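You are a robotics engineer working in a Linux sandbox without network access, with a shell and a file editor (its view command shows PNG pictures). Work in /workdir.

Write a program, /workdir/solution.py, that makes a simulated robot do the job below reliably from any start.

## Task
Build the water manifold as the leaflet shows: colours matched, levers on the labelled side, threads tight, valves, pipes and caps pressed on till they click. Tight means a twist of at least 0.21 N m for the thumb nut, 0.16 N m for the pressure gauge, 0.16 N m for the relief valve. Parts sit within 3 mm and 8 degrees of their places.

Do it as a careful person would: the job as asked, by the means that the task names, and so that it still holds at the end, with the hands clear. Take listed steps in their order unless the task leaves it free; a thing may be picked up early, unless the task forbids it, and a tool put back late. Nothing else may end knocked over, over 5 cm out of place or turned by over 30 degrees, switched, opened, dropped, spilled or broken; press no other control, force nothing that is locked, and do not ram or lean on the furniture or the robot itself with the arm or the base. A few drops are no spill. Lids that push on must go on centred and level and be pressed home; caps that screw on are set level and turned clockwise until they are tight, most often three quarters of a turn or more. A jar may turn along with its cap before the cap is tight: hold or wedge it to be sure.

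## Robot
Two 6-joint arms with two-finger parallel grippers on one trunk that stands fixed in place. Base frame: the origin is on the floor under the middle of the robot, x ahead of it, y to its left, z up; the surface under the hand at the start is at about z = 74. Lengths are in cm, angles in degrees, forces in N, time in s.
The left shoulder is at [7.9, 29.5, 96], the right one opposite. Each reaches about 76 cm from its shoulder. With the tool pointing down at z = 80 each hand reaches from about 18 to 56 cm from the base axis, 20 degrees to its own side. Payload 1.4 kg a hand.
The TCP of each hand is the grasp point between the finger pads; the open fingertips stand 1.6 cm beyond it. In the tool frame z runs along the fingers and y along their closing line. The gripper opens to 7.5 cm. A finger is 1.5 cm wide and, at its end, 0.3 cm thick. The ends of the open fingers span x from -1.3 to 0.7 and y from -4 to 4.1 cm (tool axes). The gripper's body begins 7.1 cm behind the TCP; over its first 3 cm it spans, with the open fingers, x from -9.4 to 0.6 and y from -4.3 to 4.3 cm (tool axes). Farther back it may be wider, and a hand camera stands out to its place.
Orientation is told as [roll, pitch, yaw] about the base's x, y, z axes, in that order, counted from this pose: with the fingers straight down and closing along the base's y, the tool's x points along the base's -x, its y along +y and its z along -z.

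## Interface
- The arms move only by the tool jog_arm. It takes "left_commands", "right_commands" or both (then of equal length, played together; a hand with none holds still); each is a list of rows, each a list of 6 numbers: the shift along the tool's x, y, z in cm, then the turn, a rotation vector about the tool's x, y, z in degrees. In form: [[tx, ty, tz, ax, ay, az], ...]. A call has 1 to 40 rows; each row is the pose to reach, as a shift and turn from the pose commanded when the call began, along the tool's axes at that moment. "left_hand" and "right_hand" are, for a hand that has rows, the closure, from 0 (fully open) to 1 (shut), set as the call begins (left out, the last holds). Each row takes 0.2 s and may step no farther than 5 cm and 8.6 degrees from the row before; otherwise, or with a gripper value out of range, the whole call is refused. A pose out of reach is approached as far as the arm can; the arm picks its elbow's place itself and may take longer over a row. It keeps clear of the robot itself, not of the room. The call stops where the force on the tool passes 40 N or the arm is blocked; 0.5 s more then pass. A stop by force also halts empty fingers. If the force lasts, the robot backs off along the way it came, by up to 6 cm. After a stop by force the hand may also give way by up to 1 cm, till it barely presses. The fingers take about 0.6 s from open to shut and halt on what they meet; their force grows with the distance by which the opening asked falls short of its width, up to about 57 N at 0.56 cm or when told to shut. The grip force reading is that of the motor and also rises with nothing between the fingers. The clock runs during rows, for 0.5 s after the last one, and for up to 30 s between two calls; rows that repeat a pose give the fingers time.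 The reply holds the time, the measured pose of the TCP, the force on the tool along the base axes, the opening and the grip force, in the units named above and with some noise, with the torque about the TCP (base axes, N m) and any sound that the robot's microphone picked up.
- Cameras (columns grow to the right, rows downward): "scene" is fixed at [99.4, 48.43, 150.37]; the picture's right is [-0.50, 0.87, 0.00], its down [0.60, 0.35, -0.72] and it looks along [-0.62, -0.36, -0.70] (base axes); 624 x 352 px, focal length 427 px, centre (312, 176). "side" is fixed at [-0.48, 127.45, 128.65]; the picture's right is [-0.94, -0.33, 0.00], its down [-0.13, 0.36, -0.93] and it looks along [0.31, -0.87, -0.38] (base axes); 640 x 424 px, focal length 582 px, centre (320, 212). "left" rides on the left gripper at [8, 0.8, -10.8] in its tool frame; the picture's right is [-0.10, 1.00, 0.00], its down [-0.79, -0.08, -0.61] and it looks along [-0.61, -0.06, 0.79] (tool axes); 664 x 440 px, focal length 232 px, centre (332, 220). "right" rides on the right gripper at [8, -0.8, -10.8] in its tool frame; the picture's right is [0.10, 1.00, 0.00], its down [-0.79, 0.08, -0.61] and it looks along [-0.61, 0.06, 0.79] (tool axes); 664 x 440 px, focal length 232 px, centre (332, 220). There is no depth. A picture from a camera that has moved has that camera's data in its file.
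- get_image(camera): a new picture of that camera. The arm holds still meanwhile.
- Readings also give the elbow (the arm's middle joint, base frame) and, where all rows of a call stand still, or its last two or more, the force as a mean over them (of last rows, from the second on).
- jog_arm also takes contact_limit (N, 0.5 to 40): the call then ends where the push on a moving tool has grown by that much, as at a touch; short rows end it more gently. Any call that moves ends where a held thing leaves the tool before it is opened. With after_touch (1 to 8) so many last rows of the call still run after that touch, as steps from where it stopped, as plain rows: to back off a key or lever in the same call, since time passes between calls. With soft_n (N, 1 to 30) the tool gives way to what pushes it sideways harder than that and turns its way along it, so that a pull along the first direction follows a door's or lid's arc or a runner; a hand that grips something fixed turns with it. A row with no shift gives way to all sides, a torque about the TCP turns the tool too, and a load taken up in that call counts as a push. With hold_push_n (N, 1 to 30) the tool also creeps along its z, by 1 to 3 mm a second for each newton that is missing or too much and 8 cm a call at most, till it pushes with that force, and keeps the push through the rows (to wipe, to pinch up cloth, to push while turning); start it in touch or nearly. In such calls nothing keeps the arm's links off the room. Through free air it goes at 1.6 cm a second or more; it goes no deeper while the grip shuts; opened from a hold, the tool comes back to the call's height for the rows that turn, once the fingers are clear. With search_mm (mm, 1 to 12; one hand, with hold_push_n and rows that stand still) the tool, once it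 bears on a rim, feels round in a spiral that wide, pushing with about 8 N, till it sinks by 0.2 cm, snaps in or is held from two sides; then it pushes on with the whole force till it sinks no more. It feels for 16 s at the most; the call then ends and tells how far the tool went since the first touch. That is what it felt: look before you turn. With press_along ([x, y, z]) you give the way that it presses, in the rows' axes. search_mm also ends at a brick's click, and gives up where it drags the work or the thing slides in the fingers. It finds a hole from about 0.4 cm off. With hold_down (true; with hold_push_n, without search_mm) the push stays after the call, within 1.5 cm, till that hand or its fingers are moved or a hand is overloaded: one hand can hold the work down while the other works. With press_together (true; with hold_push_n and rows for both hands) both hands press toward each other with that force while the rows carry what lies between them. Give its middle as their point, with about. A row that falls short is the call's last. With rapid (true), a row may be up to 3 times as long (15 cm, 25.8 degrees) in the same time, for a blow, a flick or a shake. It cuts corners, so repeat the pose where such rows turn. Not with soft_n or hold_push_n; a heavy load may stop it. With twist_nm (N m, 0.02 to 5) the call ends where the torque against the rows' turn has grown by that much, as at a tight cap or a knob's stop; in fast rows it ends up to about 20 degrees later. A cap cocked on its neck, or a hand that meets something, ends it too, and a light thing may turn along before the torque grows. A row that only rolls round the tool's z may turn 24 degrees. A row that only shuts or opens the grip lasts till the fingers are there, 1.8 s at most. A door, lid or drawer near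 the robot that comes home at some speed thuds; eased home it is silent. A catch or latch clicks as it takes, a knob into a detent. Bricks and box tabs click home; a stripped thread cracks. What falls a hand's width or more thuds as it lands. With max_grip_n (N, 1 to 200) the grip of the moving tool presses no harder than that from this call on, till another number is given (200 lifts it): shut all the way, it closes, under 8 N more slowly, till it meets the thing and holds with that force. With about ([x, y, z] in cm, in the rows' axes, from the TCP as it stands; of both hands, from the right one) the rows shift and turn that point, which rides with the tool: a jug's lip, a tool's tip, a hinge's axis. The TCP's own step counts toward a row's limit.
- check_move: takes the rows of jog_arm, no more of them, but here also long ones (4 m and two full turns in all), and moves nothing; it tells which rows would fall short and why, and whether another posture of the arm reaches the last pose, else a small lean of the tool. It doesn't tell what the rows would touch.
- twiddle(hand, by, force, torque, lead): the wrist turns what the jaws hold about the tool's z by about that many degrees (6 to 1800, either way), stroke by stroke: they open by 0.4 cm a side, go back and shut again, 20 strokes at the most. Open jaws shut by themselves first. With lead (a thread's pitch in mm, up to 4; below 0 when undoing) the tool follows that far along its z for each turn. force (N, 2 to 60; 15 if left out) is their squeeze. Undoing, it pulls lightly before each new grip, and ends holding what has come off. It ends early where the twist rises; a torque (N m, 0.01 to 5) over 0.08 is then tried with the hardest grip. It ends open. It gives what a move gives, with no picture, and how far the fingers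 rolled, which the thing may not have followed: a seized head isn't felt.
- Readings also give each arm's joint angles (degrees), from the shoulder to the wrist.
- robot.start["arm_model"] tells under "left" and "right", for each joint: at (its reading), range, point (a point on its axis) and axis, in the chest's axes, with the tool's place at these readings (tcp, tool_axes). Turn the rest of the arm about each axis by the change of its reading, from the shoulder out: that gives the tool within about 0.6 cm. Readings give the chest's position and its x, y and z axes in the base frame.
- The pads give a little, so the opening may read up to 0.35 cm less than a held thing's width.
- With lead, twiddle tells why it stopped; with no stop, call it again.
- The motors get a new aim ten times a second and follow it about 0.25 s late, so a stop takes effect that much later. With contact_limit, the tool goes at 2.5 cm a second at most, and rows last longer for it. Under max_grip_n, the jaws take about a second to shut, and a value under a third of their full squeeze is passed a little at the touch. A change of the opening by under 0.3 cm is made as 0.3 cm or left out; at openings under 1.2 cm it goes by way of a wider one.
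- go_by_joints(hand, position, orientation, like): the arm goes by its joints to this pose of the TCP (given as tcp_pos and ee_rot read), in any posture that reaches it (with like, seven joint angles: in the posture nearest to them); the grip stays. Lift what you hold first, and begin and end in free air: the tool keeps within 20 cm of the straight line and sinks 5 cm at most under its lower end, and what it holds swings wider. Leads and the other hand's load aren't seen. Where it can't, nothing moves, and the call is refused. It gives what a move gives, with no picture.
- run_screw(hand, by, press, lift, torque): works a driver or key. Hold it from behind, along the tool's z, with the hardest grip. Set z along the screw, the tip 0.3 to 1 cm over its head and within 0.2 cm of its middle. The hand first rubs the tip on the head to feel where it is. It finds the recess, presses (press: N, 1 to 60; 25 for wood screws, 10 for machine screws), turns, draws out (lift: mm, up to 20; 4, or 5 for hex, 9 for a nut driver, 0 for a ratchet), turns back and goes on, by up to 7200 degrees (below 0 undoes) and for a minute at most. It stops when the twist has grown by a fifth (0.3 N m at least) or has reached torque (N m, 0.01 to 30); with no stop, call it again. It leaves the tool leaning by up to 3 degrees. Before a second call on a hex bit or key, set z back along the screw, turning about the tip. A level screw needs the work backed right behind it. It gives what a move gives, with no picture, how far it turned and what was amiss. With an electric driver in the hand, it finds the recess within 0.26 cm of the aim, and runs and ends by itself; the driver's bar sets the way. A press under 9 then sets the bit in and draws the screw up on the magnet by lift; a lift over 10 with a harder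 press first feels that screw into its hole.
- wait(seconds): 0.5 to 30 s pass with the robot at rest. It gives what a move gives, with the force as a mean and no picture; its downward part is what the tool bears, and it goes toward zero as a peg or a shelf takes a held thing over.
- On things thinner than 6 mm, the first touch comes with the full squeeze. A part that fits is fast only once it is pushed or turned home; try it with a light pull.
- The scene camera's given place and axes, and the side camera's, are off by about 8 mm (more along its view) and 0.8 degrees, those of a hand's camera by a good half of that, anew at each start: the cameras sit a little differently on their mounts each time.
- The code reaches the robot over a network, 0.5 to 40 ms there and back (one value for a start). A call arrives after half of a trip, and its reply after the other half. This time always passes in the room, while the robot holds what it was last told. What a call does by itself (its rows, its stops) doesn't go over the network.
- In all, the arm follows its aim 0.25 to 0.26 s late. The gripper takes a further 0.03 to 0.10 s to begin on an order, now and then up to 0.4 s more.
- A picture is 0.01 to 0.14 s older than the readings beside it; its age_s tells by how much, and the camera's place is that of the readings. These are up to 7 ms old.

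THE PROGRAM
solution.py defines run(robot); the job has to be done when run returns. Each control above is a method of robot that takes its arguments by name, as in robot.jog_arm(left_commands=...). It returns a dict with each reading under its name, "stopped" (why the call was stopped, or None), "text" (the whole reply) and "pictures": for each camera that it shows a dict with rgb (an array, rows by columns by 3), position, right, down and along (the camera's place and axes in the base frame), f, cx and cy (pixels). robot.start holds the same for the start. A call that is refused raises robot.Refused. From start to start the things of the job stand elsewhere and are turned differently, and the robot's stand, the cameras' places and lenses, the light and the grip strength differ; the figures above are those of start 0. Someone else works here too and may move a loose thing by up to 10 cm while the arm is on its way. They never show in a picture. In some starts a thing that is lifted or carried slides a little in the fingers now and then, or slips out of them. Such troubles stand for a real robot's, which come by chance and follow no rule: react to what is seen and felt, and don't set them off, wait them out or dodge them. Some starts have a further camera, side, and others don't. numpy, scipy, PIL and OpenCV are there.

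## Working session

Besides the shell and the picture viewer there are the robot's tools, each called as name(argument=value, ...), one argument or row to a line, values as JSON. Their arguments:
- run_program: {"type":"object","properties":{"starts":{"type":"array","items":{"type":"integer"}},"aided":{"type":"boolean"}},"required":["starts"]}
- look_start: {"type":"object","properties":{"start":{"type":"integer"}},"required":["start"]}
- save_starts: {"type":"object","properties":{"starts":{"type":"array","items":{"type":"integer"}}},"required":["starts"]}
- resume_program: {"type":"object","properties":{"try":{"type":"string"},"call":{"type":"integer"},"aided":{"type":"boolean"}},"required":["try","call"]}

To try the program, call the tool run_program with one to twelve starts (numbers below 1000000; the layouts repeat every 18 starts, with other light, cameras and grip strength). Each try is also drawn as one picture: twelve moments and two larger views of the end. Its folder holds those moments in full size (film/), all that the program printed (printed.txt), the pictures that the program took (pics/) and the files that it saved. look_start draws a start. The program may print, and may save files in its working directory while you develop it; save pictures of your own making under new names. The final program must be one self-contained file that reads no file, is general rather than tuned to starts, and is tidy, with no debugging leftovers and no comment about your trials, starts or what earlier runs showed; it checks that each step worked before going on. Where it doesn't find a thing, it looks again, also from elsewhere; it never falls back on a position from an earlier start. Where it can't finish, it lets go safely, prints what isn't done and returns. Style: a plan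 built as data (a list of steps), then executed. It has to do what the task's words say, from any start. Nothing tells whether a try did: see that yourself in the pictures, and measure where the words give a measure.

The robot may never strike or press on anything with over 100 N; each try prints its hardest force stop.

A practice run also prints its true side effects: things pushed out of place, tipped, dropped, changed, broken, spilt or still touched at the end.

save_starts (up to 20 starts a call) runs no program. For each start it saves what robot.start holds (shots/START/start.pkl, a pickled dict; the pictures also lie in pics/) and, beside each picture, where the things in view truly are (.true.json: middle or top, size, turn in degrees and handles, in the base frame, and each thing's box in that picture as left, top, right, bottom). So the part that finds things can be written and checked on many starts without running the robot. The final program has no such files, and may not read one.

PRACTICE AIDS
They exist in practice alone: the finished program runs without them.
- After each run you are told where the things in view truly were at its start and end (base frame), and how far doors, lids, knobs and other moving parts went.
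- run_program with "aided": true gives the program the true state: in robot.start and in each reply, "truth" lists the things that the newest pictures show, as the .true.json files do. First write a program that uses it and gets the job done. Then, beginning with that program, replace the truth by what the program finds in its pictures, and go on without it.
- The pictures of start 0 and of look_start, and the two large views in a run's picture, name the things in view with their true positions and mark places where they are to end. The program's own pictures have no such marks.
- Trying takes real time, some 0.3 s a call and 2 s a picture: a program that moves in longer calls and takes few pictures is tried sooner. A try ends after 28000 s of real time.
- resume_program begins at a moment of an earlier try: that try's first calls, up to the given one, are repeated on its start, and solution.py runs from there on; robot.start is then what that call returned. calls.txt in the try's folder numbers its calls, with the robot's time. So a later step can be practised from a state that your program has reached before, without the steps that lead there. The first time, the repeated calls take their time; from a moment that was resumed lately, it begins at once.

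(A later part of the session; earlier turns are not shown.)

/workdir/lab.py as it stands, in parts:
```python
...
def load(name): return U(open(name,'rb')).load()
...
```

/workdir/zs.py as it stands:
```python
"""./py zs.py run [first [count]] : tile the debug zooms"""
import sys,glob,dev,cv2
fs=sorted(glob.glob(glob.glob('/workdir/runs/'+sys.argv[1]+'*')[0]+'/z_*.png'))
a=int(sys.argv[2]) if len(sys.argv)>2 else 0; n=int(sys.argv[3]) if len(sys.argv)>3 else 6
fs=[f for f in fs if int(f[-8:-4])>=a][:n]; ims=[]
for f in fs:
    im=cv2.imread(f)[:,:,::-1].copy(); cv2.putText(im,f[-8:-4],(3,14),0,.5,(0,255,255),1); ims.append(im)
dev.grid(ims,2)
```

```bash
cd /workdir; cut -c1-260 runs/024_start0/dbg.txt| sed 's/stopped=None//; s/M=\(\[[^]]*\]\),\(\[[^]]*\]\)/M \1\2/' | awk '/^\[[0-9]+\]      /{printf " %s", substr($0,12); next}{printf "\n%s",$0}';  ./py zs.py 024 0 10
```

```text
[421]   open 3.6 [ 2.4  0.1 -0.1]
[422] white lever valve left True 20.0
[425] track True 0.5256396310165516 0.8201438848920863 [-0.04  0.08 -0.02 -0.02  0.05 -0.01] 4.14534215383279
[430] track True 0.3930456138149121 0.6931034482758621 [-0.01  0.1  -0.59  0.04 -0.05 -0.06]
[431] down [ 0.1   0.19 -0.94 -0.2  -0.07 -0.24] [ 0.8 -0.1  1.4]
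[432] settle True [-0.07  0.08 -0.71  0.01 -0.01  0.01]
[433] shut 2.32 2.34 [-0.09  0.29 -0.48 -0.01 -0.01  0.06]
[436] held 101 0.696551724137931 [ 0.61  1.13  0.86 -0.02 -0.01  0.05] [ 0.61  1.41  0.86 -0.01 -0.01 -0.02] 2.32
[439] held 101 0.696551724137931 [-0.05  0.16  0.13  0.    0.    0.02] 2.32
[439] mount 470 0.7448494453248812 [ 0.24 -0.67  0.12  0.01  0.05  0.03] [0.01 0.01 0.01]
[450] settle True [-0.03 -0.02 -0.06 -0.03 -0.04  0.01]
[452] held 99 0.6827586206896552 [ 0.04  0.03  0.02  0.   -0.   -0.  ] 2.32
[452] mount 471 0.7268518518518519 [ 0.19 -0.72  0.03 -0.03 -0.01  0.07] [0.01 0.01 0.01]
[454] settle True [ 0.03  0.01 -0.12 -0.04 -0.02  0.02]
[455]   at [-0.11 -0.12  0.15  0.05  0.01  1.86] lag [-0.3  -1.   -0.86 -0.1  -0.2   0.46] F [ 0.4 -1.  -0.4] w 2.32   M [0.02, 0.03, -0.01][0.03, -0.02, 0.01]  [([-0.6, -2.3, 7.6], 2, -89.0)]
[456]   at [-0.11 -0.12  0.15 -0.04  0.05  1.44] lag [-0.3  -1.   -0.86 -0.05 -0.25  0.48] F [-0.4  0.5 -0.9] w 2.32   M [-0.02, 0.06, 0.02][0.01, -0.02, 0.02]  [([-0.7, -2.2, 7.2], 2, -89.0)]
[457]   at [-0.26 -0.34  0.07  0.02 -0.02  1.41] lag [-0.13 -0.79 -0.78 -0.06 -0.24  0.11] F [ 0.3 -0.4 -0.2] w 2.32   M [0.04, 0.02, -0.01][0.02, -0.01, -0.01]  [([-0.6, -2.3, 7.2], 3, -89.0)]
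[458]   at [-0.17 -0.33  0.11 -0.07 -0.05  1.15] lag [-0.22 -0.79 -0.82  0.02 -0.19 -0.03] F [0.6 0.3 0.7] w 2.32   M [0.04, 0.02, -0.05][-0.03, -0.01, 0.01]  [([-0.7, -2.3, 6.9], 2, -89.0)]
[459]   at [-0.26 -0.34  0.02 -0.08 -0.08  1.08] lag [-0.13 -0.79 -0.88  0.02 -0.22 -0.36] F [ 1.7 -1.3  2.6] w 2.32   M [0.04, 0.07, 0.01][-0.01, 0.0, 0.0]  [([-0.7, -2.3, 6.9], 2, -89.0)]
[460]   at [-0.24 -0.44  0.03 -0.03 -0.08  0.96] lag [-0.14 -0.69 -0.88  0.07 -0.13 -0.64] F [ 2.2 -1.   4.4] w 2.32   M [0.05, 0.02, 0.0][-0.01, 0.01, 0.01]  [([-0.7, -2.3, 6.7], 3, -89.0)]
[461]   at [-0.25 -0.44 -0.15 -0.06 -0.06  0.88] lag [-0.14 -0.69 -0.78  0.09 -0.12 -0.96] F [ 1.4 -2.2  4.7] w 2.32   M [0.0, 0.02, 0.03][-0.01, -0.01, -0.03]  [([-0.7, -2.3, 6.7], 3, -89.0)]
[462]   at [-0.33 -0.55 -0.2  -0.02 -0.02  0.58] lag [-0.06 -0.58 -0.74  0.11 -0.11 -1.05] F [ 2.3 -3.   7. ] w 2.32   M [0.1, 0.16, 0.07][0.02, 0.01, -0.02]  [([-0.7, -2.3, 6.4], 3, -89.0)]
[463]   at [-0.56 -0.88 -0.2  -0.01 -0.01  0.53] lag [ 0.2  -0.26 -0.71  0.14 -0.11 -1.4 ] F [ 0.5 -1.4  6.9] w 2.32   M [0.03, 0.1, 0.03][0.0, 0.0, -0.02]  [([-0.7, -2.3, 6.4], 3, -89.0)]
[464]   at [-0.47 -0.87 -0.17 -0.01  0.02  0.48] lag [ 0.1  -0.27 -0.75  0.13 -0.14 -1.75] F [ 1.7 -2.2  9. ] w 2.32   M [0.11, 0.12, 0.07][-0.01, -0.03, 0.0]  [([-0.7, -2.3, 6.3], 3, -89.0)]
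[465]   at [-0.55 -0.98 -0.19  0.01 -0.    0.43] lag [ 0.19 -0.16 -0.71  0.13 -0.11 -2.1 ] F [ 1.5 -3.1 10.4] w 2.32   M [0.04, 0.15, 0.06][-0.01, 0.01, 0.01]  [([-0.7, -2.3, 6.3], 3, -89.0)]
[466]   at [-0.56 -0.98 -0.63 -0.01 -0.01  0.36] lag [ 0.19 -0.16 -0.31  0.14 -0.13 -2.43] F [ 0.8 -2.5 11.8] w 2.32   M [0.14, 0.18, 0.12][-0.02, -0.03, 0.01]  [([-0.7, -2.3, 6.2], 3, -89.0)]
[467]   at [-0.56 -0.98 -0.5   0.   -0.01  0.34] lag [ 0.19 -0.16 -0.41  0.14 -0.11 -2.81] F [-0.8 -1.7 11.9] w 2.32   M [0.09, 0.2, 0.09][-0.02, -0.01, -0.01]  [([-0.7, -2.3, 6.2], 3, -89.0)]
[468]   at [-0.61 -1.29 -0.66  0.07 -0.    0.27] lag [ 0.26  0.14 -0.27  0.09 -0.12 -3.14] F [-4.5  1.5 14.5] w 2.32   M [0.08, 0.26, 0.04][-0.01, 0.04, -0.05]  [([-0.7, -2.3, 6.2], 3, -90.0)]
[469]   at [-0.6  -1.39 -0.63  0.12 -0.01  0.25] lag [ 0.25  0.24 -0.27  0.06 -0.09 -3.52] F [-3.2  0.6 15. ] w 2.32   M [0.11, 0.27, 0.03][-0.03, 0.03, -0.01]  [([-0.7, -2.3, 6.2], 2, -90.0)]
[470]   at [-0.63 -1.89 -0.66  0.32 -0.03  0.19] lag [ 0.31  0.75 -0.23 -0.09 -0.04 -3.86] F [-2.7  0.1 15.2] w 2.32   M [0.14, 0.22, 0.06][-0.02, 0.02, -0.02]  [([-0.5, -2.3, 6.3], 0, -90.0)]
[471]   at [-0.59 -2.18 -0.67  0.42 -0.01  0.12] lag [ 0.29  1.05 -0.23 -0.17 -0.06 -4.19] F [-3.6  1.  15.8] w 2.32   M [0.18, 0.28, 0.11][-0.01, 0.01, 0.01]  [([-0.5, -2.3, 6.2], 1, -90.0)]
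[472]   at [-0.63 -2.59 -0.82  0.56 -0.02 -0.01] lag [ 0.35  1.45 -0.08 -0.27 -0.04 -4.46] F [-2.6  1.2 14.7] w 2.32   M [0.17, 0.22, 0.03][0.03, 0.03, 0.02]  [([-0.4, -2.3, 6.1], 3, -90.0)]
[473]   at [-0.63 -2.59 -0.85  0.56 -0.03 -0.23] lag [ 0.35  1.45 -0.08 -0.29 -0.05 -4.64] F [-4.8  2.7 16.4] w 2.32 heard: snap  M [0.14, 0.16, 0.06][0.01, -0.01, -0.01]  [([-0.4, -2.3, 5.9], 3, -90.0)]
[474]   at [-0.63 -2.59 -0.86  0.57 -0.03 -0.25] lag [ 0.35  1.45 -0.08 -0.3  -0.05 -5.02] F [-5.2  2.8 17.5] w 2.32   M [0.15, 0.21, 0.07][-0.01, -0.02, 0.04]  [([-0.4, -2.3, 5.9], 3, -90.0)]
[475]   at [-0.63 -2.59 -0.85  0.58 -0.03 -0.28] lag [ 0.35  1.45 -0.08 -0.3  -0.04 -5.39] F [-6.6  2.9 20.8] w 2.32   M [0.12, 0.21, 0.07][-0.06, 0.01, -0.01]  [([-0.4, -2.3, 5.9], 3, -90.0)]
[476]   at [-0.53 -2.68 -0.68  0.64 -0.   -0.32] lag [ 0.25  1.54 -0.12 -0.29  0.03 -5.75] F [-8.4  5.  22.2] w 2.32   M [0.18, 0.22, 0.08][0.01, -0.02, -0.05]  [([-0.4, -2.3, 5.9], 3, -90.0)]
[477]   at [-0.51 -2.77 -0.66  0.65  0.01 -0.33] lag [ 0.25  1.64 -0.12 -0.29  0.03 -6.14] F [-6.7  3.6 22.9] w 2.32   M [0.19, 0.19, 0.1][0.0, 0.0, -0.02]  [([-0.4, -2.3, 5.9], 3, -90.0)]
[478]   at [-0.51 -2.77 -0.67  0.67  0.   -0.36] lag [ 0.25  1.64 -0.12 -0.31  0.03 -6.51] F [-7.8  3.9 24.4] w 2.32   M [0.17, 0.18, 0.09][-0.04, 0.01, -0.01]  [([-0.4, -2.3, 5.9], 3, -90.0)]
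[479]   at [-0.5  -2.87 -0.76  0.67  0.03 -0.38] lag [ 0.24  1.74 -0.02 -0.3   0.02 -6.89] F [-7.   3.6 26.2] w 2.32   M [0.19, 0.12, 0.16][0.0, -0.02, -0.01]  [([-0.4, -2.3, 5.9], 3, -90.0)]
[480]   at [-0.49 -2.97 -0.76  0.7   0.02 -0.41] lag [ 0.24  1.84 -0.02 -0.32  0.03 -7.26] F [-10.7   4.7  28. ] w 2.32   M [0.18, 0.17, 0.13][0.03, 0.02, 0.02]  [([-0.4, -2.3, 5.9], 3, -90.0)]
[483]   at [-0.25 -3.44 -0.79  0.76  0.11  0.06] lag [-0.21  0.49  0.01 -0.03 -0.07 -0.47] F [-2.7  0.6 -0.4] w 2.32 
[485]   open 3.32 [ 0.4 -1.4  0. ]
[486] checkpoint 
[486] white pipe right True 20.0
[490] track True 0.8770105034820121 0.8037383177570093 [ 0.06 -0.04 -0.    0.03  0.05 -0.  ] 3.7572174125528313
[494] track True 0.9041075491308823 0.7224669603524229 [-0.07 -0.13 -0.    0.02  0.02  0.  ]
[495] down [-0.24  0.06 -0.09 -0.14 -0.06 -0.19] [0.3 0.3 1.1]
[498] settle True [ 0.05  0.03  0.03 -0.02  0.06  0.08]
[499] shut 1.86 1.8 [-0.25  0.47 -0.06 -0.15 -0.03 -0.14]
[502] held 60 0.6060606060606061 [-0.11 -3.38 -0.11 -0.37 -0.    0.07] [-0.11 -2.86 -0.11 -0.12 -0.    0.14] 1.86
[505] held 56 0.56 [-0.18  0.14 -0.02  0.02  0.   -0.03] 1.86
[505] mount 337 0.6919917864476386 [ 0.1  -0.2   0.13  0.05 -0.05  0.09] [0.01 0.01 0.03]
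[512] settle True [ 0.1  -0.03 -0.01  0.01  0.04 -0.02]
[514] held 60 0.6060606060606061 [-0.52 -0.31  0.18 -0.01  0.06 -0.03] 1.86
[514] mount 345 0.673828125 [ 0.19 -0.11  0.24  0.08 -0.01  0.05] [0.01 0.01 0.02]
[521] settle True [-0.15  0.09 -0.09 -0.02  0.03 -0.13]
[522]   at [-0.24  0.38  0.11 -0.09 -0.12  1.48] lag [-0.06 -0.38 -0.42 -0.13  0.17  0.16] F [2.6 2.4 1.8] w 1.86   M [0.04, 0.02, 0.04][-0.04, 0.05, -0.02]  [([0.1, -2.3, 10.6], 1, -91.0)]
[523]   at [-0.19  0.29  0.05 -0.01 -0.05  1.27] lag [-0.11 -0.29 -0.42 -0.08  0.2  -0.03] F [-2.7 -1.8 -0.7] w 1.86   M [0.06, -0.02, 0.04][0.01, 0.05, 0.04]  [([0.2, -2.3, 10.4], 1, -91.0)]
[524]   at [-0.19  0.29  0.15 -0.03 -0.01  1.1 ] lag [-0.11 -0.29 -0.52 -0.05  0.2  -0.27] F [ 1.  -0.6 -0.6] w 1.86   M [0.01, -0.03, 0.03][0.01, 0.05, 0.0]  [([0.2, -2.2, 10.3], 1, -91.0)]
[525]   at [-0.37  0.42  0.12 -0.03 -0.04  0.59] lag [ 0.07 -0.42 -0.49 -0.03  0.22 -0.16] F [1.8 1.  1.2] w 1.86   M [0.02, -0.03, 0.01][-0.03, 0.03, 0.02]  [([0.2, -2.3, 9.7], 1, -91.0)]
[526]   at [-0.17  0.08  0.13  0.15  0.09  0.4 ] lag [-0.12 -0.07 -0.49 -0.15  0.15 -0.37] F [5.8 4.5 5.2] w 1.84   M [0.0, -0.01, 0.02][-0.07, 0.11, 0.05]  [([0.3, -2.2, 9.5], 2, -91.0)]
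[527]   at [ 0.16 -0.3   0.06  0.13  0.09  0.4 ] lag [-0.44  0.33 -0.42 -0.23  0.1  -0.77] F [4.3 2.2 4.1] w 1.84   M [0.03, -0.01, 0.05][-0.02, 0.08, 0.03]  [([0.3, -2.2, 9.5], 2, -91.0)]
[528]   at [ 0.4  -0.51  0.11  0.12  0.1   0.37] lag [-0.67  0.54 -0.46 -0.33  0.03 -1.14] F [3.6 1.7 5.5] w 1.84   M [0.01, -0.01, 0.05][-0.07, 0.12, 0.05]  [([0.3, -2.2, 9.5], 1, -91.0)]
[529]   at [ 0.27 -1.06 -0.21  0.13  0.08  0.33] lag [-0.52  1.08 -0.13 -0.27  0.02 -1.5 ] F [-0.1  0.3  5.5] w 1.84   M [0.01, -0.04, 0.02][-0.11, 0.14, 0.05]  [([0.2, -2.2, 9.5], 1, -91.0)]
[530]   at [ 0.37 -1.23 -0.2   0.18  0.1   0.31] lag [-0.62  1.25 -0.13 -0.3   0.02 -1.88] F [3.5 1.9 8.5] w 1.84   M [0.04, 0.0, 0.04][-0.15, 0.21, 0.01]  [([0.2, -2.2, 9.5], 1, -91.0)]
[531]   at [ 0.73 -1.47 -0.17  0.15  0.14  0.3 ] lag [-0.98  1.52 -0.09 -0.28  0.07 -2.27] F [2.  2.6 8.9] w 1.84   M [0.0, -0.03, 0.05][-0.11, 0.2, -0.03]  [([0.2, -2.2, 9.5], 1, -91.0)]
[532]   at [ 0.84 -1.64 -0.16  0.23  0.18  0.26] lag [-1.07  1.69 -0.09 -0.34  0.04 -2.63] F [ 3.3  0.9 10.1] w 1.84   M [0.03, -0.03, -0.03][-0.14, 0.2, 0.02]  [([0.3, -2.2, 9.5], 1, -91.0)]
[533]   at [ 1.17 -2.02 -0.24  0.3   0.24  0.24] lag [-1.39  2.09 -0.03 -0.36  0.01 -3.01] F [ 0.  -0.3 10.1] w 1.84   M [0.06, -0.01, 0.03][-0.19, 0.27, 0.02]  [([0.3, -2.2, 9.5], 2, -91.0)]
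[534]   at [ 1.32 -2.28 -0.19  0.39  0.33  0.21] lag [-1.53  2.35 -0.13 -0.38 -0.1  -3.39] F [ 3.7  3.3 13.1] w 1.84   M [0.03, -0.03, 0.05][-0.17, 0.19, 0.01]  [([0.3, -2.1, 9.5], 2, -91.0)]
[535]   at [ 1.36 -2.37 -0.26  0.42  0.34  0.19] lag [-1.58  2.44 -0.03 -0.42 -0.09 -3.77] F [ 1.8  2.2 13.1] w 1.84   M [0.06, 0.01, 0.03][-0.17, 0.21, 0.0]  [([0.4, -2.1, 9.5], 3, -91.0)]
[536]   at [ 1.75 -2.83 -0.22  0.47  0.37  0.21] lag [-1.95  2.92 -0.06 -0.41 -0.07 -4.18] F [ 2.4  1.9 14.8] w 1.84   M [0.03, -0.01, 0.03][-0.19, 0.23, 0.02]  [([0.4, -2.1, 9.5], 3, -91.0)]
[537]   at [ 1.75 -2.83 -0.24  0.48  0.38  0.18] lag [-1.95  2.92 -0.06 -0.41 -0.09 -4.55] F [-0.2 -0.8 14.5] w 1.84   M [0.03, -0.04, 0.05][-0.19, 0.21, -0.03]  [([0.4, -2.1, 9.5], 3, -91.0)]
[538]   at [ 1.98 -3.04 -0.16  0.51  0.43  0.16] lag [-2.17  3.14 -0.1  -0.44 -0.09 -4.93] F [ 0.8  0.6 15.6] w 1.84   M [0.04, -0.04, 0.04][-0.26, 0.22, -0.02]  [([0.4, -2.1, 9.5], 3, -91.0)]
[539]   at [ 2.03 -3.12 -0.18  0.56  0.46  0.11] lag [-2.22  3.23 -0.1  -0.47 -0.13 -5.28] F [-0.2 -1.  16.5] w 1.84   M [0.06, -0.03, 0.04][-0.25, 0.25, 0.01]  [([0.4, -2.1, 9.4], 4, -91.0)]
[540]   at [ 2.2  -3.6  -0.2   0.72  0.49  0.05] lag [-2.37  3.72 -0.07 -0.57 -0.13 -5.62] F [-2.3 -2.1 15.2] w 1.84 heard: snap  M [0.03, 0.01, 0.03][-0.2, 0.16, -0.05]  [([0.5, -2.1, 9.3], 4, -91.0)]
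[541]   at [ 2.44 -3.81 -0.19  0.73  0.52  0.04] lag [-2.6   3.94 -0.1  -0.54 -0.15 -6.01] F [-2.1 -1.9 17.8] w 1.84   M [0.06, -0.03, 0.0][-0.23, 0.2, 0.0]  [([0.5, -2.1, 9.3], 4, -91.0)]
[542]   at [ 2.49 -3.89 -0.19  0.73  0.54  0.01] lag [-2.64  4.03 -0.1  -0.53 -0.17 -6.38] F [-0.9  0.1 19.7] w 1.84   M [0.04, -0.01, 0.03][-0.25, 0.24, -0.02]  [([0.5, -2.1, 9.3], 4, -91.0)]
[543]   at [ 2.54 -3.98 -0.19  0.75  0.58 -0.05] lag [-2.69  4.11 -0.1  -0.54 -0.2  -6.72] F [-1.4 -2.2 20. ] w 1.84   M [0.03, 0.0, 0.03][-0.3, 0.25, 0.02]  [([0.5, -2.1, 9.3], 4, -91.0)]
[544]   at [ 2.64 -4.15 -0.19  0.8   0.6  -0.07] lag [-2.79  4.29 -0.11 -0.57 -0.21 -7.1 ] F [-2.7 -2.  21.4] w 1.84   M [0.07, -0.01, 0.05][-0.3, 0.26, -0.02]  [([0.5, -2.1, 9.3], 5, -91.0)]
[545]   at [ 2.74 -4.32 -0.18  0.84  0.63 -0.09] lag [-2.88  4.47 -0.11 -0.59 -0.23 -7.48] F [-2.4 -2.5 22.4] w 1.84   M [0.04, -0.01, 0.01][-0.29, 0.27, 0.01]  [([0.5, -2.1, 9.3], 5, -91.0)]
[546]   at [ 2.88 -4.58 -0.28  0.9   0.67 -0.12] lag [-3.02  4.73 -0.01 -0.62 -0.25 -7.85] F [-4.7 -3.  24.1] w 1.84   M [-0.01, -0.05, 0.02][-0.35, 0.33, -0.02]  [([0.6, -2.1, 9.3], 5, -91.0)]
[547]   at [ 2.99 -4.74 -0.14  0.96  0.7  -0.13] lag [-3.12  4.91 -0.11 -0.67 -0.25 -8.24] F [-3.9 -3.3 25.3] w 1.84   M [0.03, -0.01, 0.02][-0.38, 0.33, -0.01]  [([0.5, -2.0, 9.3], 5, -91.0)]
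[550]   at [ 2.99 -5.09 -0.04  1.    0.63  0.35] lag [ 0.07  0.26 -0.02 -0.02  0.14 -0.47] F [-6.  -5.  -0.5] w 1.84 
[552]   open 2.94 [1. 0. 0.]
[553] checkpoint 
[553] test cap right True 25.0
[556] track False 0.5236970481562366 0.19767441860465115 [0. 0. 0. 0. 0. 0.] 4.471427215077382
[556] Traceback (most recent call last):
  File "solution.py", line 10, in run
    p,c=fetch(scene,arms,kind,PORTS[2],z,rise); arm=c.arm
        ~~~~~^^^^^^^^^^^^^^^^^^^^^^^^^^^^^^^^^
  File "/workdir/lab.py", line 85, in fetch
    pick(c.arm,p,c)
    ~~~~^^^^^^^^^^^
  File "/workdir/sol.py", line 1604, in pick
    raise Trouble(f"the {part.kind.name} is not where it was")
sol.Trouble: the test cap is not where it was
```

```bash
cd /workdir
./py -c "
import dev,rec
for n,name,kw,r in rec.load('runs/024_start0'):
    t=[x['centre'] for x in r.get('truth') or [] if x['name']=='test cap' and x['centre'][1]>-23]
    if n in (486,487,488,489,490,494,495,498,499,500,502,503,505,552,553,554,555,556): print(n,name,t,r.get('right_tcp_pos'))
print([ (x['name'],x['centre'],x['tilt']) for x in r['truth'] if 'white' in x['name']])
"; ./py zs.py 024 0 10
```

```text
486 jog_arm [[41.0, -20.1, 75.5]] [27.94, -42.46, 98.19]
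487 jog_arm [[41.0, -20.1, 75.5]] [27.94, -42.46, 98.19]
488 jog_arm [[41.0, -20.1, 75.5]] [47.66, -20.06, 85.68]
489 wait [[41.0, -20.1, 75.5]] [47.63, -19.97, 85.68]
490 get_image [[41.0, -20.1, 75.5]] None
494 get_image [[41.0, -20.1, 75.5]] None
495 jog_arm [[41.0, -20.1, 75.5]] [48.14, -19.96, 81.95]
498 jog_arm [[41.0, -20.1, 75.5]] [47.99, -19.99, 81.68]
499 jog_arm [[41.0, -20.1, 75.5]] [48.13, -19.92, 81.91]
500 jog_arm [[41.0, -20.1, 75.5]] [47.72, -19.98, 83.87]
502 get_image [[41.0, -20.1, 75.5]] None
503 jog_arm [[41.0, -20.1, 75.5]] [45.04, 2.13, 94.04]
505 get_image [[41.0, -20.1, 75.5]] None
552 jog_arm [[41.0, -20.1, 75.5]] [45.73, 2.41, 91.3]
553 jog_arm [[41.0, -20.1, 75.5]] [45.81, 2.57, 96.2]
554 jog_arm [[38.0, -20.8, 75.5]] [40.4, -19.79, 80.74]
555 wait [[38.0, -20.8, 75.5]] [40.4, -19.79, 80.74]
556 get_image [[38.0, -20.8, 75.5]] None
[('white lever valve', [45.2, 1.8, 82.5], 4), ('white pipe', [46.0, 1.9, 86.9], 4)]
```

```bash
cd /workdir; ./py -c "
import dev,rec
for n,name,kw,r in rec.load('runs/024_start0'):
    if n in (455,462,470,473,480,483,486,505,526,535,540,547,550,553): print(n,[(x['name'][:9],x['centre'],x['tilt']) for x in r.get('truth') or [] if any(k in x['name'] for k in ('white','bar','plate'))])
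print(r['truth'][1])
"
```

```text
455 [('mounting ', [45.5, 4.0, 76.7], 0), ('manifold ', [44.3, 4.0, 79.2], 0), ('white lev', [44.9, 1.7, 84.2], 2), ('white pip', [48.5, -20.1, 77.8], 0)]
462 [('mounting ', [45.5, 4.0, 76.7], 0), ('manifold ', [44.3, 4.0, 79.2], 0), ('white lev', [44.8, 1.7, 83.0], 3), ('white pip', [48.5, -20.1, 77.8], 0)]
470 [('mounting ', [45.5, 4.0, 76.7], 0), ('manifold ', [44.3, 3.9, 79.2], 0), ('white lev', [45.0, 1.7, 82.8], 0), ('white pip', [48.5, -20.1, 77.8], 0)]
473 [('mounting ', [45.5, 4.0, 76.7], 0), ('manifold ', [44.3, 3.9, 79.2], 0), ('white lev', [45.1, 1.7, 82.5], 3), ('white pip', [48.5, -20.1, 77.8], 0)]
480 [('mounting ', [45.5, 4.0, 76.7], 0), ('manifold ', [44.3, 3.9, 79.2], 0), ('white lev', [45.1, 1.7, 82.5], 3), ('white pip', [48.5, -20.1, 77.8], 0)]
483 [('mounting ', [45.5, 4.0, 76.7], 0), ('manifold ', [44.4, 3.9, 79.2], 0), ('white lev', [45.1, 1.7, 82.5], 3), ('white pip', [48.5, -20.1, 77.8], 0)]
486 [('mounting ', [45.5, 4.0, 76.7], 0), ('manifold ', [44.4, 3.9, 79.2], 0), ('white lev', [45.1, 1.7, 82.5], 3), ('white pip', [48.5, -20.1, 77.8], 0)]
505 [('mounting ', [45.5, 4.0, 76.7], 0), ('manifold ', [44.4, 3.9, 79.2], 0), ('white lev', [45.1, 1.7, 82.5], 3), ('white pip', [45.4, 1.7, 89.8], 1)]
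526 [('mounting ', [45.5, 4.0, 76.7], 0), ('manifold ', [44.4, 3.9, 79.2], 0), ('white lev', [45.1, 1.7, 82.5], 2), ('white pip', [45.8, 1.8, 87.0], 2)]
535 [('mounting ', [45.5, 4.0, 76.7], 0), ('manifold ', [44.4, 3.9, 79.2], 0), ('white lev', [45.1, 1.7, 82.4], 2), ('white pip', [45.9, 1.9, 87.0], 3)]
540 [('mounting ', [45.5, 4.0, 76.7], 0), ('manifold ', [44.4, 3.9, 79.2], 0), ('white lev', [45.1, 1.8, 82.5], 3), ('white pip', [46.0, 1.9, 86.9], 4)]
547 [('mounting ', [45.6, 4.0, 76.7], 0), ('manifold ', [44.4, 3.9, 79.2], 0), ('white lev', [45.2, 1.8, 82.5], 5), ('white pip', [46.1, 2.0, 86.9], 5)]
550 [('mounting ', [45.6, 4.0, 76.7], 0), ('manifold ', [44.4, 3.9, 79.2], 0), ('white lev', [45.2, 1.8, 82.5], 5), ('white pip', [46.1, 2.0, 86.9], 5)]
553 [('mounting ', [45.6, 4.0, 76.7], 0), ('manifold ', [44.4, 3.9, 79.2], 0), ('white lev', [45.2, 1.8, 82.5], 4), ('white pip', [46.0, 1.9, 86.9], 4)]
{'name': 'manifold bar', 'centre': [44.4, 3.9, 79.2], 'size': [33.2, 5.2, 4.3], 'yaw': -90.0, 'tilt': 0, 'foot_top_z': [77.1, 81.4]}
```

View /workdir/tmp/a.png

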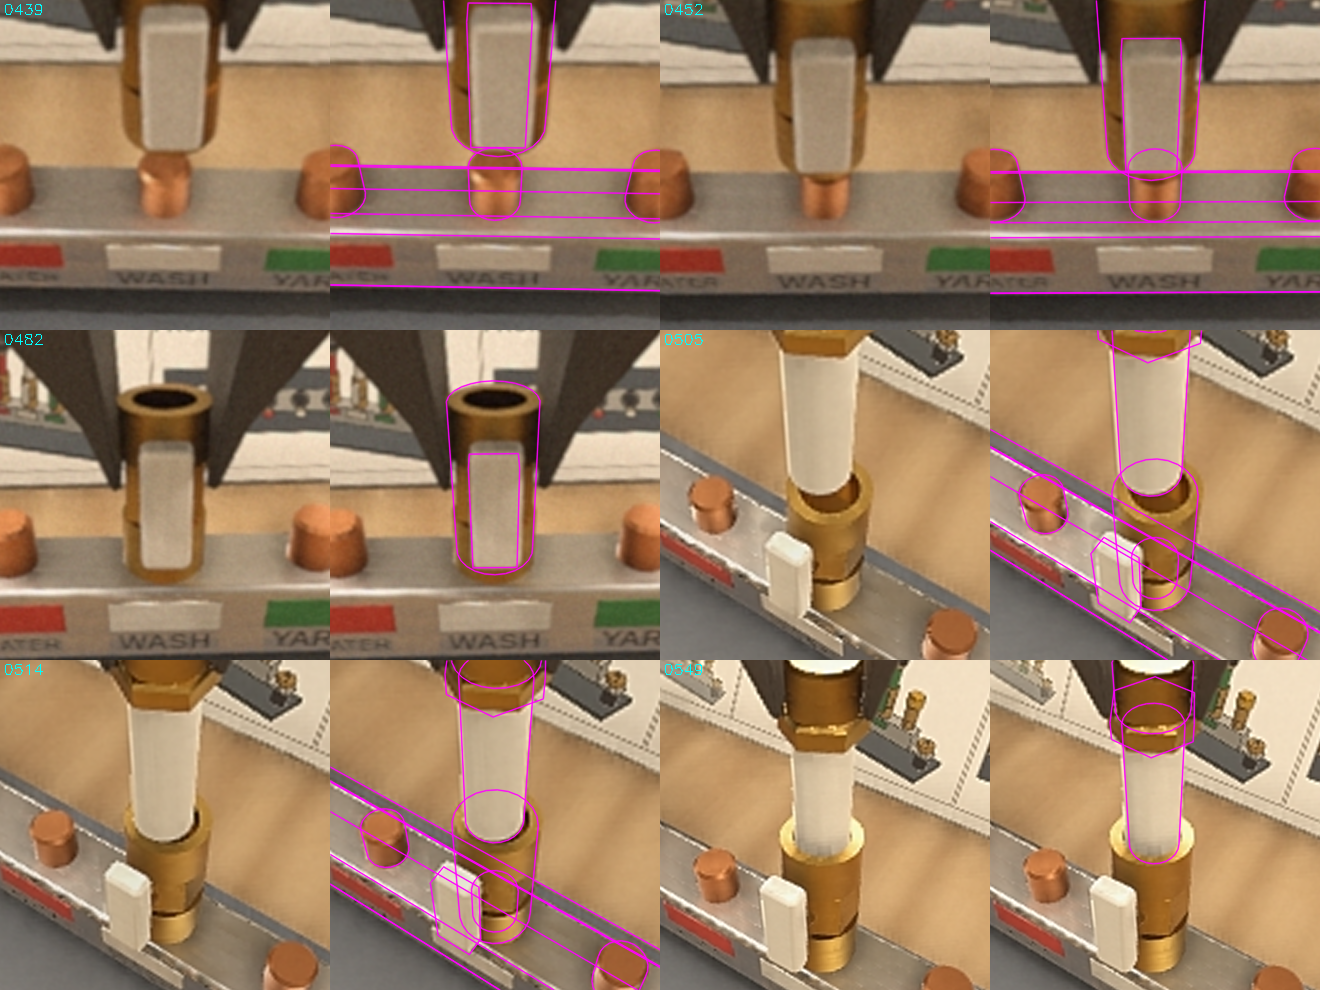

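```bash
cd /workdir && wc -l src/*.py lab.py
```

```text
  124 src/10_geometry.py
   69 src/20_solids.py
  149 src/25_parts.py
   33 src/27_colours.py
  213 src/30_vision.py
  194 src/35_detect.py
  130 src/40_arm.py
   79 src/45_scene.py
  211 src/50_motion.py
  204 src/60_world.py
  150 src/70_plan.py
  141 src/80_skills.py
  123 lab.py
 1820 total
```

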